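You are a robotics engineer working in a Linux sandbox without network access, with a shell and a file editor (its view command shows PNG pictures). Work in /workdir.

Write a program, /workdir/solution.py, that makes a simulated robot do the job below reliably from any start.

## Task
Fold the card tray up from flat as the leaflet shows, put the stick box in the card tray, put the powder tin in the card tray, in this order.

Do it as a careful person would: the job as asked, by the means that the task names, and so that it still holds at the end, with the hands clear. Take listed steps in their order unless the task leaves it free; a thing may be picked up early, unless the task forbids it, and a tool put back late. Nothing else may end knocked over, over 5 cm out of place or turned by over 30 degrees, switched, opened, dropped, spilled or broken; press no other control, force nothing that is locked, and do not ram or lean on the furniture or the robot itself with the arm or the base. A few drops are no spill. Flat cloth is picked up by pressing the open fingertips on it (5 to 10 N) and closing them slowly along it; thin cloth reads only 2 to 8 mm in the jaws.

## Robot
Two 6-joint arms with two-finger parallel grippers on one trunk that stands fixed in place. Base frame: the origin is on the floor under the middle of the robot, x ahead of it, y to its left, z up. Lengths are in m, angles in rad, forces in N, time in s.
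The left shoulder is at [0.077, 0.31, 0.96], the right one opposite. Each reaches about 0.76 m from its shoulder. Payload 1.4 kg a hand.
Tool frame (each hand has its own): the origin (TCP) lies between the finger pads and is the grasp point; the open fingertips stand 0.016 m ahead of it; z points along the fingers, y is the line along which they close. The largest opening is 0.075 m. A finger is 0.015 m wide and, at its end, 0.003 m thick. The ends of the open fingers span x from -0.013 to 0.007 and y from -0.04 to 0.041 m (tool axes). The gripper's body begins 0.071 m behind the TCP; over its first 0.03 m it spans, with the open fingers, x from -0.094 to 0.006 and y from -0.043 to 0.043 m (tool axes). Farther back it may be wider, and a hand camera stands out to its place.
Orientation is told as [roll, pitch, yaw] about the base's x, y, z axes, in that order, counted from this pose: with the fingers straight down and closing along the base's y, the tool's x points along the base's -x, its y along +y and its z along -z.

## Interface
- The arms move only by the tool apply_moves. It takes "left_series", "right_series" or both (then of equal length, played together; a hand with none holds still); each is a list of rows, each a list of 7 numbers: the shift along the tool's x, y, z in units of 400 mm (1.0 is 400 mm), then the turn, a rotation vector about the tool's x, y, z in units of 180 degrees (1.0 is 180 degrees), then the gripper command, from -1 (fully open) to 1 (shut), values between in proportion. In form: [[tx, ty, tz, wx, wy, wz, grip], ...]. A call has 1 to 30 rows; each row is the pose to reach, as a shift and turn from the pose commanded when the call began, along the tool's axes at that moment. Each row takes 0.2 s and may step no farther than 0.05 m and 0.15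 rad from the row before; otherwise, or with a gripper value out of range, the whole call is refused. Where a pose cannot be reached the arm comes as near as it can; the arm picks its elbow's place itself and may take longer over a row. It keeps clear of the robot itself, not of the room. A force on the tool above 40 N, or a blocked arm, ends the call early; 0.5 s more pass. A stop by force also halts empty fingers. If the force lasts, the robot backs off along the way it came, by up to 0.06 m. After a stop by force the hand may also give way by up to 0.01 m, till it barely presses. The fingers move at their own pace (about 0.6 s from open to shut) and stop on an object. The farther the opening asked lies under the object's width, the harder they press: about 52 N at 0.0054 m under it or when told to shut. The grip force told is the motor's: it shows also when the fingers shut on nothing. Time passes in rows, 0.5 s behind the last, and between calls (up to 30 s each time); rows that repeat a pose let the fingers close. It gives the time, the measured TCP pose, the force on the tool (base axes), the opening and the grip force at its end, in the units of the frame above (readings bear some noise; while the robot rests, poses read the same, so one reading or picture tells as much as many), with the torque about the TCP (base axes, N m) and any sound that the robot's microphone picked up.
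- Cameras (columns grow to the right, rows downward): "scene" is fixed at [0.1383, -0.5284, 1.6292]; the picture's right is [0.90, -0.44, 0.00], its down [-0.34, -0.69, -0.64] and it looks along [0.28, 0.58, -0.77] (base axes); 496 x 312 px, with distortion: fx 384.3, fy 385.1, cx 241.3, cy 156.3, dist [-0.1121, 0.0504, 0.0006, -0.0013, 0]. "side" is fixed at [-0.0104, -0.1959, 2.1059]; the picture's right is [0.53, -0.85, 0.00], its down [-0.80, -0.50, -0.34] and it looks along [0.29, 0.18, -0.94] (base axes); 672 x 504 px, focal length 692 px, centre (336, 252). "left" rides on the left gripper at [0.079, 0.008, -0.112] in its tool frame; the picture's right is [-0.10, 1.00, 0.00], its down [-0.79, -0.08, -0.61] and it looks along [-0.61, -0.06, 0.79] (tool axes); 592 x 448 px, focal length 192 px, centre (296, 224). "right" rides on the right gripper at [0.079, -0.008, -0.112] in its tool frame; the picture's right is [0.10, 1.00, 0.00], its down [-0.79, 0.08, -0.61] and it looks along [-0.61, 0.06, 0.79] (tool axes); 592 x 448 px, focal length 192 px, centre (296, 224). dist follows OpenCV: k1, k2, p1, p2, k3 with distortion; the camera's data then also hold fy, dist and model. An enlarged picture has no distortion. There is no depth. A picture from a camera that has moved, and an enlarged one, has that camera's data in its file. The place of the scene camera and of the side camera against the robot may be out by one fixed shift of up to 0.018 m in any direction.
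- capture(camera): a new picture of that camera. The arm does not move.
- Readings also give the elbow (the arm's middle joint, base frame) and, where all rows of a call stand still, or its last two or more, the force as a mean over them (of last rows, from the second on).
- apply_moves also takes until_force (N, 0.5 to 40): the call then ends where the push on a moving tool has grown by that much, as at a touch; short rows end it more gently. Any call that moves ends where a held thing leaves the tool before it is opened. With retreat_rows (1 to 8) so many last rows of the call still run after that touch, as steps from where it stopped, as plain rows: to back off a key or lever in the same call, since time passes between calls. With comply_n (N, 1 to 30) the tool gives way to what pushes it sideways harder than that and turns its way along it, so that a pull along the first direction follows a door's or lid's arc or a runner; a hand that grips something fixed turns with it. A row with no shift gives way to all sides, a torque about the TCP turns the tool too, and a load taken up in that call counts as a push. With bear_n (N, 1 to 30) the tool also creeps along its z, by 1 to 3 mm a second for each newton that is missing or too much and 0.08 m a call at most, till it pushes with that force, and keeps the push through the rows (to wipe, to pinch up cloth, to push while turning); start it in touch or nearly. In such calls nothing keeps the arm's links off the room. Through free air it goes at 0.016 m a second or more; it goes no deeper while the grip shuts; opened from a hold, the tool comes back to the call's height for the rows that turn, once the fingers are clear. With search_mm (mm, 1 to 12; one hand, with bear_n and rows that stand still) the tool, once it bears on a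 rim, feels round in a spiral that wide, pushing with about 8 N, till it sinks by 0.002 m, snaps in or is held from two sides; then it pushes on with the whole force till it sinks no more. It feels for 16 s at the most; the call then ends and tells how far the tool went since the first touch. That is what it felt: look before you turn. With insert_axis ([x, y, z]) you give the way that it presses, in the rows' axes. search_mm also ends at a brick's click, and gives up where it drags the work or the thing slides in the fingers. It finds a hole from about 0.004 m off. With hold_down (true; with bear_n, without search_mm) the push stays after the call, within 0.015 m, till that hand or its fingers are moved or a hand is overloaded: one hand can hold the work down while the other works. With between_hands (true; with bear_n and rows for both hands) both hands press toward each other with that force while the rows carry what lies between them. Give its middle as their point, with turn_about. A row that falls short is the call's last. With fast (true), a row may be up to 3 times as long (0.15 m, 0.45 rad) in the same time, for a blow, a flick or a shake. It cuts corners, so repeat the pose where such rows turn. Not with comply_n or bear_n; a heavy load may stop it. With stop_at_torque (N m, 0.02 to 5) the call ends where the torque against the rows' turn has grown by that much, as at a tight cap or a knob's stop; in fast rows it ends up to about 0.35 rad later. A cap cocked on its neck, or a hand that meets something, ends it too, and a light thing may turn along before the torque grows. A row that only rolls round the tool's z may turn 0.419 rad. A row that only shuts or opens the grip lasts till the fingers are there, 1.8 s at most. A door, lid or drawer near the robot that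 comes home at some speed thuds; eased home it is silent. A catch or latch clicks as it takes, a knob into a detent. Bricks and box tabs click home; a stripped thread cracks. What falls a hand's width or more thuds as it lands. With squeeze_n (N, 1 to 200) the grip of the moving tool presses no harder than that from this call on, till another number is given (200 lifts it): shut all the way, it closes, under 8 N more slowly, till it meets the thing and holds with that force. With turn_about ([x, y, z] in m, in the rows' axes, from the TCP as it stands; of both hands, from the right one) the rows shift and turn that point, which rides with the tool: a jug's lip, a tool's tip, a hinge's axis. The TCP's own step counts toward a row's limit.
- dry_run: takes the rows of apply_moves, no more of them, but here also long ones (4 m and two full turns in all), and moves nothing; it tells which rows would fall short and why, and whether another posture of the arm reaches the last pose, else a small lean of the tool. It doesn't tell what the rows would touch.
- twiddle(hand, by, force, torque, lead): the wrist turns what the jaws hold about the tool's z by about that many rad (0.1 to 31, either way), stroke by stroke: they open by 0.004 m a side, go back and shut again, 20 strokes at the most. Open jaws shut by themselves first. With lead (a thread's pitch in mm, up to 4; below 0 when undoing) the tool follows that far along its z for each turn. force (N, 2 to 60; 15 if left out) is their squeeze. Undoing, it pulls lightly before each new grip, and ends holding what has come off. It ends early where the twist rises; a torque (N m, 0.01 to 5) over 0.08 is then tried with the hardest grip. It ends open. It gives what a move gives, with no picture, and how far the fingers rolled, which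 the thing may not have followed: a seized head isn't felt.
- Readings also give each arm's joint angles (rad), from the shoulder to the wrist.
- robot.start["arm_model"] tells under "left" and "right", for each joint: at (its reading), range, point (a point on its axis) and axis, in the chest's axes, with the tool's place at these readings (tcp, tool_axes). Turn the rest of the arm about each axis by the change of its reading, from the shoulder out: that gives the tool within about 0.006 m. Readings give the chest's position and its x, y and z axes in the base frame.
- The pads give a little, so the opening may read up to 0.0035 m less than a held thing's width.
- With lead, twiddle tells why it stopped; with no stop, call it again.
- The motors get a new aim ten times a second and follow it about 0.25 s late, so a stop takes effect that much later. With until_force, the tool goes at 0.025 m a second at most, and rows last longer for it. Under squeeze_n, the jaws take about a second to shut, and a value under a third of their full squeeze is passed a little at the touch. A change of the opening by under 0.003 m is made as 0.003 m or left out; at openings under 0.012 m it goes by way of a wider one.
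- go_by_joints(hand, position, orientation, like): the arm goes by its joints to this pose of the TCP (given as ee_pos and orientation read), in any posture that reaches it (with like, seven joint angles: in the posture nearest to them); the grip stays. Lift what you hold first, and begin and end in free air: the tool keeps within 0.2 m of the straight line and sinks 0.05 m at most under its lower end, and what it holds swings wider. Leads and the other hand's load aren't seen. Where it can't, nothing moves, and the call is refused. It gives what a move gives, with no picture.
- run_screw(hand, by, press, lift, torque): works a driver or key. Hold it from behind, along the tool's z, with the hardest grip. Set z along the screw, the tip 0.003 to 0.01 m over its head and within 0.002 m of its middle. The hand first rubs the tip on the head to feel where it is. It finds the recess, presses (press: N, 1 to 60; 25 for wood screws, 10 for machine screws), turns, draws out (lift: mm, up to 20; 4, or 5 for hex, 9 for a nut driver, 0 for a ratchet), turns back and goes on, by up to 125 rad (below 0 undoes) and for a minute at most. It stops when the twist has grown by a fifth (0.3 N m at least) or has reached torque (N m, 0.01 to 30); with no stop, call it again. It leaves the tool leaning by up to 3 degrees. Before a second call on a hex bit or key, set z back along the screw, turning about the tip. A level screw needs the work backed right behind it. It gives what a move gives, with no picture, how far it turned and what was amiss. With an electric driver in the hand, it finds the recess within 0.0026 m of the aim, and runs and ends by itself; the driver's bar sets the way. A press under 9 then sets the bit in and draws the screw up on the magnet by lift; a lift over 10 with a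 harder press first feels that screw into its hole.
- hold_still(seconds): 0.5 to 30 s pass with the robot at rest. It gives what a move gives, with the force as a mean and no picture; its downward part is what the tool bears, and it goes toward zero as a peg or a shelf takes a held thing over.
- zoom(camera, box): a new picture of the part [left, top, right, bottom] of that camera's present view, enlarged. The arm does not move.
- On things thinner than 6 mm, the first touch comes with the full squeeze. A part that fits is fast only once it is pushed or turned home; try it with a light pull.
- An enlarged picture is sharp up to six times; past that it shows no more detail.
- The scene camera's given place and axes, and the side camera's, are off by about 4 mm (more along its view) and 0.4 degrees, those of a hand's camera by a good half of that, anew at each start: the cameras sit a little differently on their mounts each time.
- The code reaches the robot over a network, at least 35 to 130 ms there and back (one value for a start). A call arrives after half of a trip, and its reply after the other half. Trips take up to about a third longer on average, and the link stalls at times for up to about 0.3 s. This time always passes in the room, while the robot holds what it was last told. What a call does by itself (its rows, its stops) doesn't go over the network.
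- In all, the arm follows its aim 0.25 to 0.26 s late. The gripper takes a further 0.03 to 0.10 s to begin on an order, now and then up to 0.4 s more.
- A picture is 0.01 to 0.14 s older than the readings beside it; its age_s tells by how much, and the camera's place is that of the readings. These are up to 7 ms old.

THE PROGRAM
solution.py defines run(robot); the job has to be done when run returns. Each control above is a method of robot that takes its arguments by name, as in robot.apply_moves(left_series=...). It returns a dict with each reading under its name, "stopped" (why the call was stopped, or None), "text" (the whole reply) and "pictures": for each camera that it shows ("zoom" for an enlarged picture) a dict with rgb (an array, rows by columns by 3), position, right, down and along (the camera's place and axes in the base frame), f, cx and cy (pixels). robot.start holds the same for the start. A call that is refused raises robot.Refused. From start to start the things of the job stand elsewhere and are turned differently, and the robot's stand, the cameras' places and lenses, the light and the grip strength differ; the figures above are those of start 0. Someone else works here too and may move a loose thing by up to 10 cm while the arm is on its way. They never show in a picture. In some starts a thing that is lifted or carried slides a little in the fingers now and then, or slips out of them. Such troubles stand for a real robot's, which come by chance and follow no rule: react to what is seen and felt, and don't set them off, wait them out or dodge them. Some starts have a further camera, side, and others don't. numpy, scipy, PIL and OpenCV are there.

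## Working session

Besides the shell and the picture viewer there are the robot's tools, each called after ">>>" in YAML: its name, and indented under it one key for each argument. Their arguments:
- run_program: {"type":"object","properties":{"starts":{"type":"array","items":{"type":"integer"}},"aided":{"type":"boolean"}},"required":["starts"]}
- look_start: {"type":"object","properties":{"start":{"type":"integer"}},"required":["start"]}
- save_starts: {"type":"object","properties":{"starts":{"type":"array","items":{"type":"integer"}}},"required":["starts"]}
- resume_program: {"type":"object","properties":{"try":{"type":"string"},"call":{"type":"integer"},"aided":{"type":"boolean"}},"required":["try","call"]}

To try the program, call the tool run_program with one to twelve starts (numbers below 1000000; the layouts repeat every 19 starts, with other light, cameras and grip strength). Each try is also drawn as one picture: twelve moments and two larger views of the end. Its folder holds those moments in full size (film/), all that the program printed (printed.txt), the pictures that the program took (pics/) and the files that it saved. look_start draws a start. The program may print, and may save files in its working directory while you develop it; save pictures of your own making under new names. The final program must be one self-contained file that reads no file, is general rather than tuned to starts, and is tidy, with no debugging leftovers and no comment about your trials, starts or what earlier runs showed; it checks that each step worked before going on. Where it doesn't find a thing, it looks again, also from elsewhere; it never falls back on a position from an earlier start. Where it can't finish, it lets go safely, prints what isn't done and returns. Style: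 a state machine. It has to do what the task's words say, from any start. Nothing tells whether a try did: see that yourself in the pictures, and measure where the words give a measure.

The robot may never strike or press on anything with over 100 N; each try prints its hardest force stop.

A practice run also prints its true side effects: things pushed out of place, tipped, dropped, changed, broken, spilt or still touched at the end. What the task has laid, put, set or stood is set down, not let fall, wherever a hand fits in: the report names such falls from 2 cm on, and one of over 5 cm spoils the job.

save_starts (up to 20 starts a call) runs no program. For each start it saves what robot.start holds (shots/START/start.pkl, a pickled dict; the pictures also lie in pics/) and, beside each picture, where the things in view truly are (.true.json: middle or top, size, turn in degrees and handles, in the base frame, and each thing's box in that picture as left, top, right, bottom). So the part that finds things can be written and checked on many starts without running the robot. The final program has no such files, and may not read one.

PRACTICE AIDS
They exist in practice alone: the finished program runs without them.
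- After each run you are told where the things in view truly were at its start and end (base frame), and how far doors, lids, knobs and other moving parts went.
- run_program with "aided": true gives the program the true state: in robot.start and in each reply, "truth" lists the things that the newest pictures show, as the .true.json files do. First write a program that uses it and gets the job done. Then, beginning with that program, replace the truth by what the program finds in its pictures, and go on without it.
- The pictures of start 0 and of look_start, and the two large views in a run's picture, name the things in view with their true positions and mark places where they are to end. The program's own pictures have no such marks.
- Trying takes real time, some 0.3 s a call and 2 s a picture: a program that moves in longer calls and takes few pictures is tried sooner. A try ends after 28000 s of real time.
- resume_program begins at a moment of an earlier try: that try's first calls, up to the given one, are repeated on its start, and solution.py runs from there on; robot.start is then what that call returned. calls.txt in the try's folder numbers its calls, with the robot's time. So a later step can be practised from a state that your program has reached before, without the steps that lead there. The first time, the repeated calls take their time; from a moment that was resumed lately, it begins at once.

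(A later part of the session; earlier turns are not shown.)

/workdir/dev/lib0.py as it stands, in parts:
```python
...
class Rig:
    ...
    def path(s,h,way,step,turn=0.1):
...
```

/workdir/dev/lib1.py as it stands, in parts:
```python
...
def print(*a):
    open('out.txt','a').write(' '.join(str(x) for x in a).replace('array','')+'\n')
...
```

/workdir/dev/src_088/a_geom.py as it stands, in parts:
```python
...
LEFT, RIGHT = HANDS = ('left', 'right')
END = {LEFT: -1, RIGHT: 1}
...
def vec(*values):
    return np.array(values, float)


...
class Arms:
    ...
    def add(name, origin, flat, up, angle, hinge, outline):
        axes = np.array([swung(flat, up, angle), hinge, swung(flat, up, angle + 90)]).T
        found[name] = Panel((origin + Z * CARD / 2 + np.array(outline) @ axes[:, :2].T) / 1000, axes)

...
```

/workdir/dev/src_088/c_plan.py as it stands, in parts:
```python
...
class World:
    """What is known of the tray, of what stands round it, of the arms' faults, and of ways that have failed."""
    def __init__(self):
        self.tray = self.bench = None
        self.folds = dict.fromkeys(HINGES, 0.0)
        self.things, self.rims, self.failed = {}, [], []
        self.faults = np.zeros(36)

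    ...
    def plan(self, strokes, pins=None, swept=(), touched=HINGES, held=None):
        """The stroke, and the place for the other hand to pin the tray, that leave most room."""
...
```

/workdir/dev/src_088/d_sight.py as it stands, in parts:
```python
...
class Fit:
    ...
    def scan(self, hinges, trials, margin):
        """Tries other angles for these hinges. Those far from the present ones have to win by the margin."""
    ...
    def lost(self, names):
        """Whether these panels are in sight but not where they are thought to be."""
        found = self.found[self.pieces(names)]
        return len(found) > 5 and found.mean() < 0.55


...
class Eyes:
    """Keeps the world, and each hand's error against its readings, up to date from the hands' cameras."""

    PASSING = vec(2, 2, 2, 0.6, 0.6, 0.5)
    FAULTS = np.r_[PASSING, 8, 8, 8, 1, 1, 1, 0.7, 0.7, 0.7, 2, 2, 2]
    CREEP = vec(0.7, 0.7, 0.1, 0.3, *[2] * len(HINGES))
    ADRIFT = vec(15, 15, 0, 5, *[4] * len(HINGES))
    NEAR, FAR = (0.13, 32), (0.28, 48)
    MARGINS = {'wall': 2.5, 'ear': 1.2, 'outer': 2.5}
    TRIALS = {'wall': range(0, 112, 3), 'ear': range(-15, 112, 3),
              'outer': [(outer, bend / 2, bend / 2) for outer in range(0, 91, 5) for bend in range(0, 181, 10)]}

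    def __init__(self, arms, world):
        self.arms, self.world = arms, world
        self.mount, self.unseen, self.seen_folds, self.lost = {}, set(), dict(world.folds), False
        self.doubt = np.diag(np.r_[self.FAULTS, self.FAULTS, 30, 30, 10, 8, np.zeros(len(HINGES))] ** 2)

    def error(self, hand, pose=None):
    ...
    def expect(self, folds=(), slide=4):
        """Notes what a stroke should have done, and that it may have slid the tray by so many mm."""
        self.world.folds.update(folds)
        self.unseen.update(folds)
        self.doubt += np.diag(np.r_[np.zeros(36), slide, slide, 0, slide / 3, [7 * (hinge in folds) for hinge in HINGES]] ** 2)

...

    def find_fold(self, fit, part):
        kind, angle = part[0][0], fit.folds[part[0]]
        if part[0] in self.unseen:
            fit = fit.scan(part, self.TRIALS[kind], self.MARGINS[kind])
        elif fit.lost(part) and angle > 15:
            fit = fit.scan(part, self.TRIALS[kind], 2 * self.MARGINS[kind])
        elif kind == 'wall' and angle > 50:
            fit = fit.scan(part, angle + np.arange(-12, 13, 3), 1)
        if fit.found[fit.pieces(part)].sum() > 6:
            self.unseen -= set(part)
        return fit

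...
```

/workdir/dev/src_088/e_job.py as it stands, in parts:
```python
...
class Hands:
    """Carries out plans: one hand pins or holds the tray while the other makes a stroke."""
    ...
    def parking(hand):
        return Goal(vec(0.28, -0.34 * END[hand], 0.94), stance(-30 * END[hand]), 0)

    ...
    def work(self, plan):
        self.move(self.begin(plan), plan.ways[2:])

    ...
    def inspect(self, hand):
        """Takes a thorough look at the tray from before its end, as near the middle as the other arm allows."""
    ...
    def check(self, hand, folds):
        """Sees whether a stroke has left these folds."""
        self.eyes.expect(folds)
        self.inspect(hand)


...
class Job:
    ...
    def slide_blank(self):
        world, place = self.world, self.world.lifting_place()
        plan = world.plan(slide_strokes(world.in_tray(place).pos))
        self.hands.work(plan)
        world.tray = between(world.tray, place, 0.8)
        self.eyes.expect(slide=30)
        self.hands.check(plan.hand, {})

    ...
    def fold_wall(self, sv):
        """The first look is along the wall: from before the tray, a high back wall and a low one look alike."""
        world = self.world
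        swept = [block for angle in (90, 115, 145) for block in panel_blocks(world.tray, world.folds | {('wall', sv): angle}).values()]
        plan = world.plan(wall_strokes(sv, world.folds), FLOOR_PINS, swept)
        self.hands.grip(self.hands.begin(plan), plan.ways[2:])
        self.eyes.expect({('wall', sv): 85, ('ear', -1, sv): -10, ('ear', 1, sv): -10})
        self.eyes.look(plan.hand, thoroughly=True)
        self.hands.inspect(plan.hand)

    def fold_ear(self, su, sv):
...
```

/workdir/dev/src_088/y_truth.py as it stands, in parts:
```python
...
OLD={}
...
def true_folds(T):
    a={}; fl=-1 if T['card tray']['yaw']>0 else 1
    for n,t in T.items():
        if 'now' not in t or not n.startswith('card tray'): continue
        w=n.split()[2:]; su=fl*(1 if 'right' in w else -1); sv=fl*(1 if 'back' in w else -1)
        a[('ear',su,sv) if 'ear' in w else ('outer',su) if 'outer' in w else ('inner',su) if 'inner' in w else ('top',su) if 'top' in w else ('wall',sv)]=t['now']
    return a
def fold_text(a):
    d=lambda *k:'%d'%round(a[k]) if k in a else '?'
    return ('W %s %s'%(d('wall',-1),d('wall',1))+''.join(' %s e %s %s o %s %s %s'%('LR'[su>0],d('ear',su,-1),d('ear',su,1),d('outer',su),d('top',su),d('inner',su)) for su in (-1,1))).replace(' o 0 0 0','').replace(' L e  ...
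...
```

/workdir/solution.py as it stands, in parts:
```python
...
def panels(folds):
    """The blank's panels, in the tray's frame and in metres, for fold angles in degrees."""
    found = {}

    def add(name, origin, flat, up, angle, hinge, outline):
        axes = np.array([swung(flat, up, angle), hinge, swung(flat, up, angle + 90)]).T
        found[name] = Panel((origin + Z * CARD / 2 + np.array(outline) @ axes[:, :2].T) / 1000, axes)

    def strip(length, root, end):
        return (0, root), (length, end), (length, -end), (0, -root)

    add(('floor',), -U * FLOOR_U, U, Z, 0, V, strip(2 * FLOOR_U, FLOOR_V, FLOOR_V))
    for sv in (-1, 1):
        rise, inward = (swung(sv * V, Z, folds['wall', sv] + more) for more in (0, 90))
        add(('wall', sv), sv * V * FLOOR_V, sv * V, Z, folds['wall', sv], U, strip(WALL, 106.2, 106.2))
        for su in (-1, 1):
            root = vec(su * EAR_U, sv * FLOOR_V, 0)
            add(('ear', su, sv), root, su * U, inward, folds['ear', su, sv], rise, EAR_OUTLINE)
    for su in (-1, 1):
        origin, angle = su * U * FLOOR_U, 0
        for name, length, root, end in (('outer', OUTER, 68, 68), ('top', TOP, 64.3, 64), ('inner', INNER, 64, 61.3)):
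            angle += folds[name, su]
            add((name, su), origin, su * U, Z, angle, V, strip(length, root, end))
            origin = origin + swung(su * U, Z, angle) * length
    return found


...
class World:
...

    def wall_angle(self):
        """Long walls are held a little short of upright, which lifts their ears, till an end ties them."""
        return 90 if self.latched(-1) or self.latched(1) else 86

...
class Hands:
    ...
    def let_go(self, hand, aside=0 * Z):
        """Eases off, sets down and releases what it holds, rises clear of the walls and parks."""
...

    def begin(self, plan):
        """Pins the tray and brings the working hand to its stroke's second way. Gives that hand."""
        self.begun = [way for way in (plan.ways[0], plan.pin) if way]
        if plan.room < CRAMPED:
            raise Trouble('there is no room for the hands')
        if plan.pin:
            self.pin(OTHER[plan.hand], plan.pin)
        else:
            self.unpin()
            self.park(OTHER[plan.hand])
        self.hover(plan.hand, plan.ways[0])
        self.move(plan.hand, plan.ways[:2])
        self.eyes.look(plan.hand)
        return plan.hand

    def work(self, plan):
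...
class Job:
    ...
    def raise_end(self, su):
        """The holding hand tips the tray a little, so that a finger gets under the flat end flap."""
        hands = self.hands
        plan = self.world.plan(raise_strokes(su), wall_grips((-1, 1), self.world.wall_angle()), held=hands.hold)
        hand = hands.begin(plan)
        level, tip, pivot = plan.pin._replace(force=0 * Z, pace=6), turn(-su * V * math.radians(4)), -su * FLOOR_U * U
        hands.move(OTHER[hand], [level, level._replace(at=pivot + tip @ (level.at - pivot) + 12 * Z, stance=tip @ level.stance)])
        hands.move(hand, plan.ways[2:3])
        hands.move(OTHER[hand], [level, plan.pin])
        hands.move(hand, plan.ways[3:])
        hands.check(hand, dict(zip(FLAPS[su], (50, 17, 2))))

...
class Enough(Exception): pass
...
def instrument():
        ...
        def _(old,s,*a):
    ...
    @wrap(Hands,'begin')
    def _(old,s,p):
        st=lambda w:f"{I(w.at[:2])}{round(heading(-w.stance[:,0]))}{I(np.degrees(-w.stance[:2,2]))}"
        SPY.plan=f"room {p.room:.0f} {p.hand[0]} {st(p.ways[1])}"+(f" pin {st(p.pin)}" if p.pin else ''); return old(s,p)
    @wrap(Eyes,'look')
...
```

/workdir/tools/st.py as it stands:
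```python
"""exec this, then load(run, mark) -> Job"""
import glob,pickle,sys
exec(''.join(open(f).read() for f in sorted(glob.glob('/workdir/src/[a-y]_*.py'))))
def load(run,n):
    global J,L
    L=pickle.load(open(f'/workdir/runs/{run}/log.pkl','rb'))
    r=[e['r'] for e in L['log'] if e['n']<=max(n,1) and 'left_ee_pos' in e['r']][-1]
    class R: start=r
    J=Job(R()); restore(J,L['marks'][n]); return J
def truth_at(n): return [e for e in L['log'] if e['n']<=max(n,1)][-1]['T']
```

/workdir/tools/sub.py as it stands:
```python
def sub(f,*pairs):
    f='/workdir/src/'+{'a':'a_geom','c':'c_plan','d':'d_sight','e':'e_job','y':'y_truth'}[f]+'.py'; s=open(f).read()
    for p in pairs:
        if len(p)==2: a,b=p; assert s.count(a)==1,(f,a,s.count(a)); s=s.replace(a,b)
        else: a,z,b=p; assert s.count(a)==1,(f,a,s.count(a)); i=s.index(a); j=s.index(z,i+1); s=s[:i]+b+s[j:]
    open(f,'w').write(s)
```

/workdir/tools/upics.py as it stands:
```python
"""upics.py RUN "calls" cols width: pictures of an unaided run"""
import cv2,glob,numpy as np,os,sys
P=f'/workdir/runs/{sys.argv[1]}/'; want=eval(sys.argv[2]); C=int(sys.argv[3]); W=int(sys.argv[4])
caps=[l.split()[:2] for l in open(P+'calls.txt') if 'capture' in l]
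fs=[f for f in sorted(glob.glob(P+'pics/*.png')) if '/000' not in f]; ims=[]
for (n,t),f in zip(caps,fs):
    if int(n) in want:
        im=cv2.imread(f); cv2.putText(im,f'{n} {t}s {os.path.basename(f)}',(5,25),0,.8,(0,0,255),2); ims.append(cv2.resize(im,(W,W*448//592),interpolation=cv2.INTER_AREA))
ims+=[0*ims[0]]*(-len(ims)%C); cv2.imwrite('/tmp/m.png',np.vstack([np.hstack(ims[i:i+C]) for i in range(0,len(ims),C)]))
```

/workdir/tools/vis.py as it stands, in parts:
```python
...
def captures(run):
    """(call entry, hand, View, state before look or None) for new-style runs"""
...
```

View /tmp/m.png

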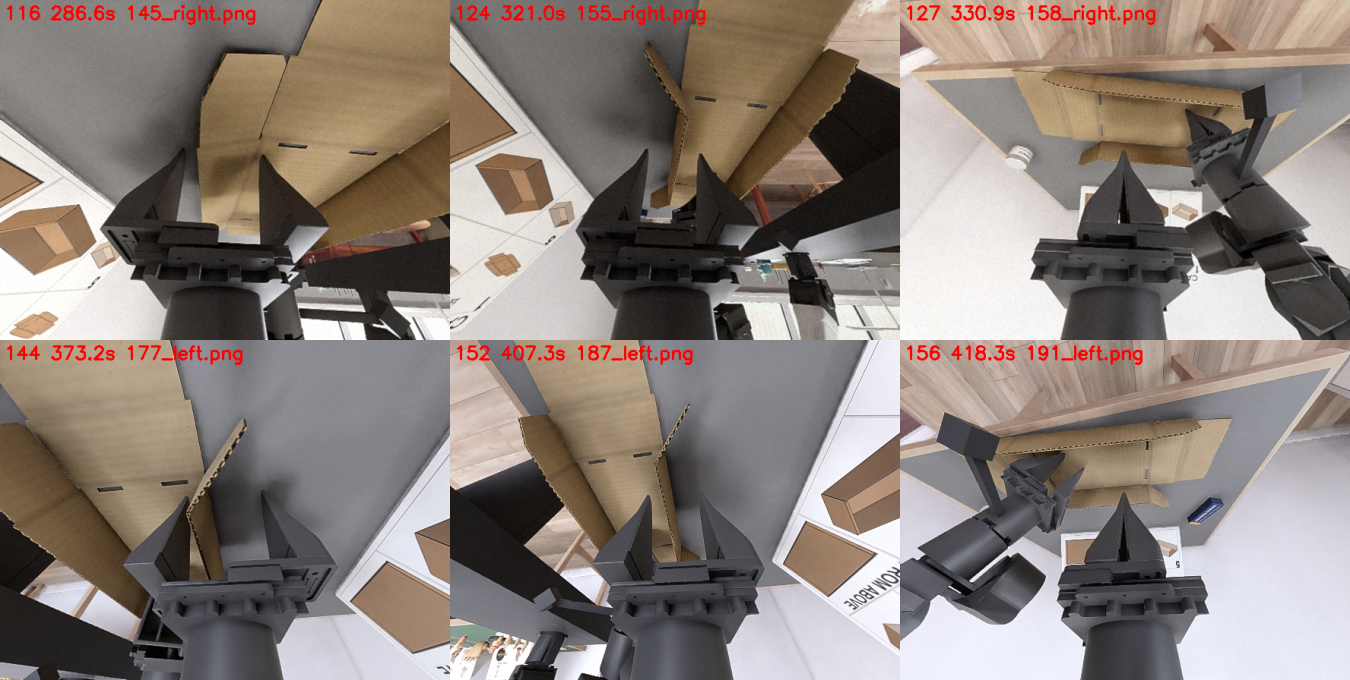

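```bash
cd /workdir && cat > /tmp/r129.py <<'EOF'
import sys
exec(open('/workdir/tools/st.py').read())
P='/workdir/runs/088_start129/'
caps=[int(l.split()[0]) for l in open(P+'calls.txt') if 'capture' in l]
F=dict(zip(caps,[f for f in sorted(glob.glob(P+'pics/*.png')) if '/000' not in f]))
J=load('089_start129',96); M={}; last=None
for e in L['log']:
    if 'left_ee_pos' in e['r']: last=e['r']
    if e['name']=='capture':
        (h,p),=e['r']['pictures'].items(); R=OLD['from_rpy'](last[h+'_orientation'])
        M[h]=(R.T@(vec(*p['position'])-last[h+'_ee_pos']),R.T@np.stack([p[a] for a in('right','down','along')],1))
class A:
    def __init__(s): s.P={h:Hands.parking(h)[:2] for h in HANDS}; s.o=dict.fromkeys(HANDS,0)
    def pose(s,h): return s.P[h]
    def opening(s,h): return s.o[h]
    def call(s,n,camera): return dict(pictures={camera:s.pic})
    def at(s,n,o):
        h=LEFT if 'left' in F[n] else RIGHT; p=json.load(open(F[n][:-3]+'json')); s.pic=p|dict(rgb=cv2.imread(F[n])[...,::-1].copy(),position=vec(*p['position']))
        R=Rotation.from_matrix(np.stack([p[a] for a in('right','down','along')],1)@M[h][1].T).as_matrix()
        s.P={k:Hands.parking(k)[:2] for k in HANDS}; s.P[h]=(p['position']-R@M[h][0],R); s.o[h]=o; return h
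a=J.eyes.arms=A(); E=J.eyes; W=J.world
def look(n,o,t=False):
    h=a.at(n,o); E.look(h,thoroughly=t); print(n,fold_text(W.folds)); return h
look(114,60); look(116,60)
for n,m in ((124,127),(152,156)):
    E.expect({('wall',1):85,('ear',-1,1):-10,('ear',1,1):-10}); h=look(n,50,True)
    if len(sys.argv)>1: E.expect({('ear',-END[h],1):W.folds['ear',END[h],1]})
    look(m,0,True)
    if n==124: look(142,60); look(144,60)
look(165,50); look(172,0); look(174,0)
if hasattr(W,'swept'): W.swept.add(('ear',1,-1))
E.expect({('ear',1,-1):86}); look(181,0,True); look(192,50); look(198,75); look(200,75,True)
EOF
python /tmp/r129.py | paste - - - ; cat > /tmp/e.py <<'EOF'
exec(open('/workdir/tools/sub.py').read())
sub('d',("'ear': range(-15, 112, 3)","'ear': range(-48, 112, 3)"),
('''        if part[0] in self.unseen:
            fit = fit.scan(part, self.TRIALS[kind], self.MARGINS[kind])
        elif fit.lost(part) and angle > 15:
            fit = fit.scan(part, self.TRIALS[kind], 2 * self.MARGINS[kind])
''','''        trials = [trial for trial in self.TRIALS[kind] if kind != 'ear' or trial < 15 or part[0] in self.world.swept]
        if part[0] in self.unseen:
            fit = fit.scan(part, trials, self.MARGINS[kind])
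        elif fit.lost(part) and (angle > 15 or kind == 'ear'):
            fit = fit.scan(part, trials, 2 * self.MARGINS[kind])
'''),
('''    def find_fold(self, fit, part):
''','''    def find_fold(self, fit, part):
        """Tries all the angles that a part may have. An ear bends outward with its wall, but inward only if it is swept."""
'''))
sub('c',("self.things, self.rims, self.failed = {}, [], []","self.things, self.rims, self.failed, self.swept = {}, [], [], set()"))
EOF
python /tmp/e.py; echo; python /tmp/r129.py | paste - - -; echo;  python /tmp/r129.py 1 | paste - - -
```

```text
Traceback (most recent call last):
  File "/tmp/r129.py", line 10, in <module>
    (h,p),=e['r']['pictures'].items(); R=OLD['from_rpy'](last[h+'_orientation'])
                                                         ~~~~^^^^^^^^^^^^^^^^^^
TypeError: 'NoneType' object is not subscriptable
Traceback (most recent call last):
  File "/tmp/r129.py", line 10, in <module>
    (h,p),=e['r']['pictures'].items(); R=OLD['from_rpy'](last[h+'_orientation'])
                                                         ~~~~^^^^^^^^^^^^^^^^^^
TypeError: 'NoneType' object is not subscriptable
Traceback (most recent call last):
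  File "/tmp/r129.py", line 10, in <module>
    (h,p),=e['r']['pictures'].items(); R=OLD['from_rpy'](last[h+'_orientation'])
                                                         ~~~~^^^^^^^^^^^^^^^^^^
TypeError: 'NoneType' object is not subscriptable
```

```bash
cd /workdir && sed -i "s/    if e\['name'\]=='capture':/    if e['name']=='capture' and last:/" /tmp/r129.py && mkdir -p /tmp/new && cp src/* /tmp/new/ && cp dev/src_088/* src/ && python /tmp/r129.py | paste - - - ; cp /tmp/new/* src/; echo; python /tmp/r129.py | paste - - -; echo;  python /tmp/r129.py 1 | paste - - -
```

```text
114 W 85 20 L e -2 -1 R e -1 0	116 W 85 21 L e -2 -1 R e -1 0	124 W 85 86 L e -2 -14 R e -1 -3
127 W 84 96 L e -4 -13 R e -2 -4	142 W 84 95 L e -1 -1 R e -2 -3	144 W 85 94 L e 0 -1 R e -2 -4
152 W 84 84 L e -1 -3 R e -2 -11	156 W 83 94 L e -2 -3 R e -3 58	165 W 83 94 L e -2 -3 R e -3 58
172 W 84 95 L e -2 -3 R e -1 53	174 W 84 96 L e -2 -3 R e -1 52	181 W 85 95 L e -2 -4 R e 91 53
192 W 85 94 L e -2 -1 R e 91 53	198 W 84 89 L e -2 -2 R e 91 53	200 W 83 83 L e -1 -6 R e 100 53

114 W 85 20 L e -2 -1 R e -1 0	116 W 85 21 L e -2 -1 R e -1 0	124 W 85 95 L e -2 -11 R e -1 -40
127 W 84 96 L e 13 5 R e -2 -41	142 W 84 95 R e -2 -40	144 W 86 96 L e 0 -1 R e -2 -40
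152 W 84 95 L e -1 -41 R e -2 -35	156 W 83 95 L e -2 -41 R e 17 -56	165 W 83 95 L e -2 -40 R e 17 -56
172 W 82 94 L e -2 -41 R e 1 -45	174 W 83 94 L e -2 -41 R e -1 -44	181 W 85 94 L e -2 -41 R e 91 -44
192 W 85 94 L e -2 -41 R e 91 -44	198 W 84 90 L e -2 -41 R e 91 -40	200 W 83 87 L e -2 -41 R e 92 -40

114 W 85 20 L e -2 -1 R e -1 0	116 W 85 21 L e -2 -1 R e -1 0	124 W 85 95 L e -2 -11 R e -1 -40
127 W 84 96 L e 12 -40 R e -2 -41	142 W 84 95 L e 0 -42 R e -2 -41	144 W 85 95 L e 0 -41 R e -2 -41
152 W 85 95 L e -1 -41 R e -2 -35	156 W 83 95 L e -2 -41 R e 21 -57	165 W 83 95 L e -2 -40 R e 21 -57
172 W 83 94 L e -2 -41 R e 0 -44	174 W 83 94 L e -2 -41 R e -1 -44	181 W 85 94 L e -3 -41 R e 90 -44
192 W 84 94 L e -1 -41 R e 90 -44	198 W 84 90 L e -1 -41 R e 90 -40	200 W 83 87 L e -1 -41 R e 91 -40
```

```bash
cd /workdir && cat > /tmp/e.py <<'EOF'
exec(open('/workdir/tools/sub.py').read())
sub('e',('''        self.eyes.look(plan.hand, thoroughly=True)
        self.hands.inspect(plan.hand)
''','''        self.eyes.look(plan.hand, thoroughly=True)
        self.hands.check(plan.hand, {('ear', -END[plan.hand], sv): world.folds['ear', END[plan.hand], sv]})
'''),('''        self.hands.work(plan)
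        self.hands.check(plan.hand, {('ear', su, sv): 86})
''','''        self.world.swept.add(('ear', su, sv))
        self.hands.work(plan)
        self.hands.check(plan.hand, {('ear', su, sv): 86})
'''))
EOF
python /tmp/e.py; cat > tools/thor.py <<'EOF'
"""thor.py RUNGLOB...: redo the logged thorough looks (and those before a raise)"""
exec(open('/workdir/tools/vis.py').read())
from multiprocessing import Pool
cv2.setNumThreads(1)
def one(run):
    run=os.path.basename(run); L=pickle.load(open(f'/workdir/runs/{run}/log.pkl','rb')); R={}; last=None; out=[]; swept=set()
    for e in L['log']:
        if 'left_ee_pos' in e['r']: last=e['r']
        R[e['n']]=last
    caps=[c for c in captures(run) if c[3]]
    for k,(e,h,v,s,f) in enumerate(caps):
        w=e['state'].split()
        if w[0]=='fold_ear': swept.add(('ear',int(w[1]),int(w[2])))
        pre=w[0]=='raise_end' and not s.get('thoroughly') and k+1<len(caps) and caps[k+1][3].get('thoroughly')
        if not(s.get('thoroughly') or pre): continue
        r=R[e['n']]
        class A: pose=staticmethod(lambda h:(vec(*r[h+'_ee_pos']),OLD['from_rpy'](r[h+'_orientation'])))
        W=World(); vars(W).update(s['world']); W.swept=set(swept); E=Eyes(A,W); vars(E).update(s['eyes']); E.view=lambda h:v()
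        try: E.look(h,thoroughly=True)
        except Lost: out.append((run,e['n'],w[0],pre,'LOST')); continue
        tf=true_folds(e['T']); bad=[f"{k[0][0]}{''.join('-+'[x>0] for x in k[1:])}={W.folds[k]:.0f}/{tf[k]:.0f}" for k in tf if k[0] in('wall','ear','outer') and abs(W.folds[k]-tf[k])>12]
        out.append((run,e['n'],w[0],pre,' '.join(bad)))
    return out
R=sum(Pool(2).map(one,sorted(sum((glob.glob('/workdir/runs/'+a) for a in sys.argv[1:]),[])),1),[])
print(len(R),'looks;',sum(bool(r[3]) for r in R),'before raise;', '; '.join(f"{r[0][9:]}@{r[1]} {'PRE ' if r[3] else ''}{r[4]}" for r in R if r[4]))
EOF
time OMP_NUM_THREADS=1 python tools/thor.py '084_*'; cp src/* /tmp/new/; cp dev/src_088/* src/; OMP_NUM_THREADS=1 timeout 280 python tools/thor.py '084_*'; cp /tmp/new/* src/
```

```text
215 looks; 20 before raise; 107@154 e-+=-11/-34 w+=78/92 e++=-3/-34; 107@224 PRE e-+=-34/-9
215 looks; 20 before raise; 107@151 e-+=-11/-34 e++=-3/-34; 107@154 e-+=-11/-34 w+=78/92 e++=-3/-34; 107@224 PRE e-+=-34/-9
real	3m47.267s
user	7m21.757s
sys	0m0.669s
```

```bash
cd /workdir && cat > /tmp/e.py <<'EOF'
exec(open('/workdir/tools/sub.py').read())
sub('e',('''    def begin(self, plan):
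        """Pins the tray and brings the working hand to its stroke's second way. Gives that hand."""
''','''    def begin(self, plan, thoroughly=False):
        """Pins the tray, brings the working hand to its stroke's second way and looks from there. Gives that hand."""
'''),('''        self.eyes.look(plan.hand)
        return plan.hand
''','''        self.eyes.look(plan.hand, thoroughly=thoroughly)
        return plan.hand
'''),('''                for sv in (-1, 1):
                    if folds['ear', su, sv] < (74 if folds['outer', su] < 30 else 60):
                        return self.fold_ear, su, sv
''','''                for sv in world.open_ears(su):
                    return self.fold_ear, su, sv
'''),('''        hand = hands.begin(plan)
        level, tip''','''        hand = hands.begin(plan, thoroughly=True)
        if self.world.open_ears(su):
            return hands.let_go(hand)
        level, tip'''))
sub('c',('''    def wall_angle(self):
''','''    def open_ears(self, su):
        """The sides whose ear is not far enough in; a raised end may push the ears the rest of the way."""
        return [sv for sv in (-1, 1) if self.folds['ear', su, sv] < (74 if self.folds['outer', su] < 30 else 60)]

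    def wall_angle(self):
'''))
sub('y',("    def _(old,s,p):","    def _(old,s,p,**k):"),("return old(s,p)","return old(s,p,**k)"))
EOF
python /tmp/e.py; cat src/[a-e]_*.py > solution.py && python -c "import solution" && rm -rf dev/src_090 && cp -r src dev/src_090 && cp solution.py dev/solution_090.py; diff dev/solution_088.py solution.py
```

```text
673c673
<         self.things, self.rims, self.failed = {}, [], []
---
>         self.things, self.rims, self.failed, self.swept = {}, [], [], set()
682a683,686
>     def open_ears(self, su):
>         """The sides whose ear is not far enough in; a raised end may push the ears the rest of the way."""
>         return [sv for sv in (-1, 1) if self.folds['ear', su, sv] < (74 if self.folds['outer', su] < 30 else 60)]
> 
1221c1225
<     TRIALS = {'wall': range(0, 112, 3), 'ear': range(-15, 112, 3),
---
>     TRIALS = {'wall': range(0, 112, 3), 'ear': range(-48, 112, 3),
1286a1291
>         """Tries all the angles that a part may have. An ear bends outward with its wall, but inward only if it is swept."""
1287a1293
>         trials = [trial for trial in self.TRIALS[kind] if kind != 'ear' or trial < 15 or part[0] in self.world.swept]
1289,1291c1295,1297
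<             fit = fit.scan(part, self.TRIALS[kind], self.MARGINS[kind])
<         elif fit.lost(part) and angle > 15:
<             fit = fit.scan(part, self.TRIALS[kind], 2 * self.MARGINS[kind])
---
>             fit = fit.scan(part, trials, self.MARGINS[kind])
>         elif fit.lost(part) and (angle > 15 or kind == 'ear'):
>             fit = fit.scan(part, trials, 2 * self.MARGINS[kind])
1452,1453c1458,1459
<     def begin(self, plan):
<         """Pins the tray and brings the working hand to its stroke's second way. Gives that hand."""
---
>     def begin(self, plan, thoroughly=False):
>         """Pins the tray, brings the working hand to its stroke's second way and looks from there. Gives that hand."""
1464c1470
<         self.eyes.look(plan.hand)
---
>         self.eyes.look(plan.hand, thoroughly=thoroughly)
1569,1571c1575,1576
<                 for sv in (-1, 1):
<                     if folds['ear', su, sv] < (74 if folds['outer', su] < 30 else 60):
<                         return self.fold_ear, su, sv
---
>                 for sv in world.open_ears(su):
>                     return self.fold_ear, su, sv
1678c1683
<         self.hands.inspect(plan.hand)
---
>         self.hands.check(plan.hand, {('ear', -END[plan.hand], sv): world.folds['ear', END[plan.hand], sv]})
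1683a1689
>         self.world.swept.add(('ear', su, sv))
1691c1697,1699
<         hand = hands.begin(plan)
---
>         hand = hands.begin(plan, thoroughly=True)
>         if self.world.open_ears(su):
>             return hands.let_go(hand)
```

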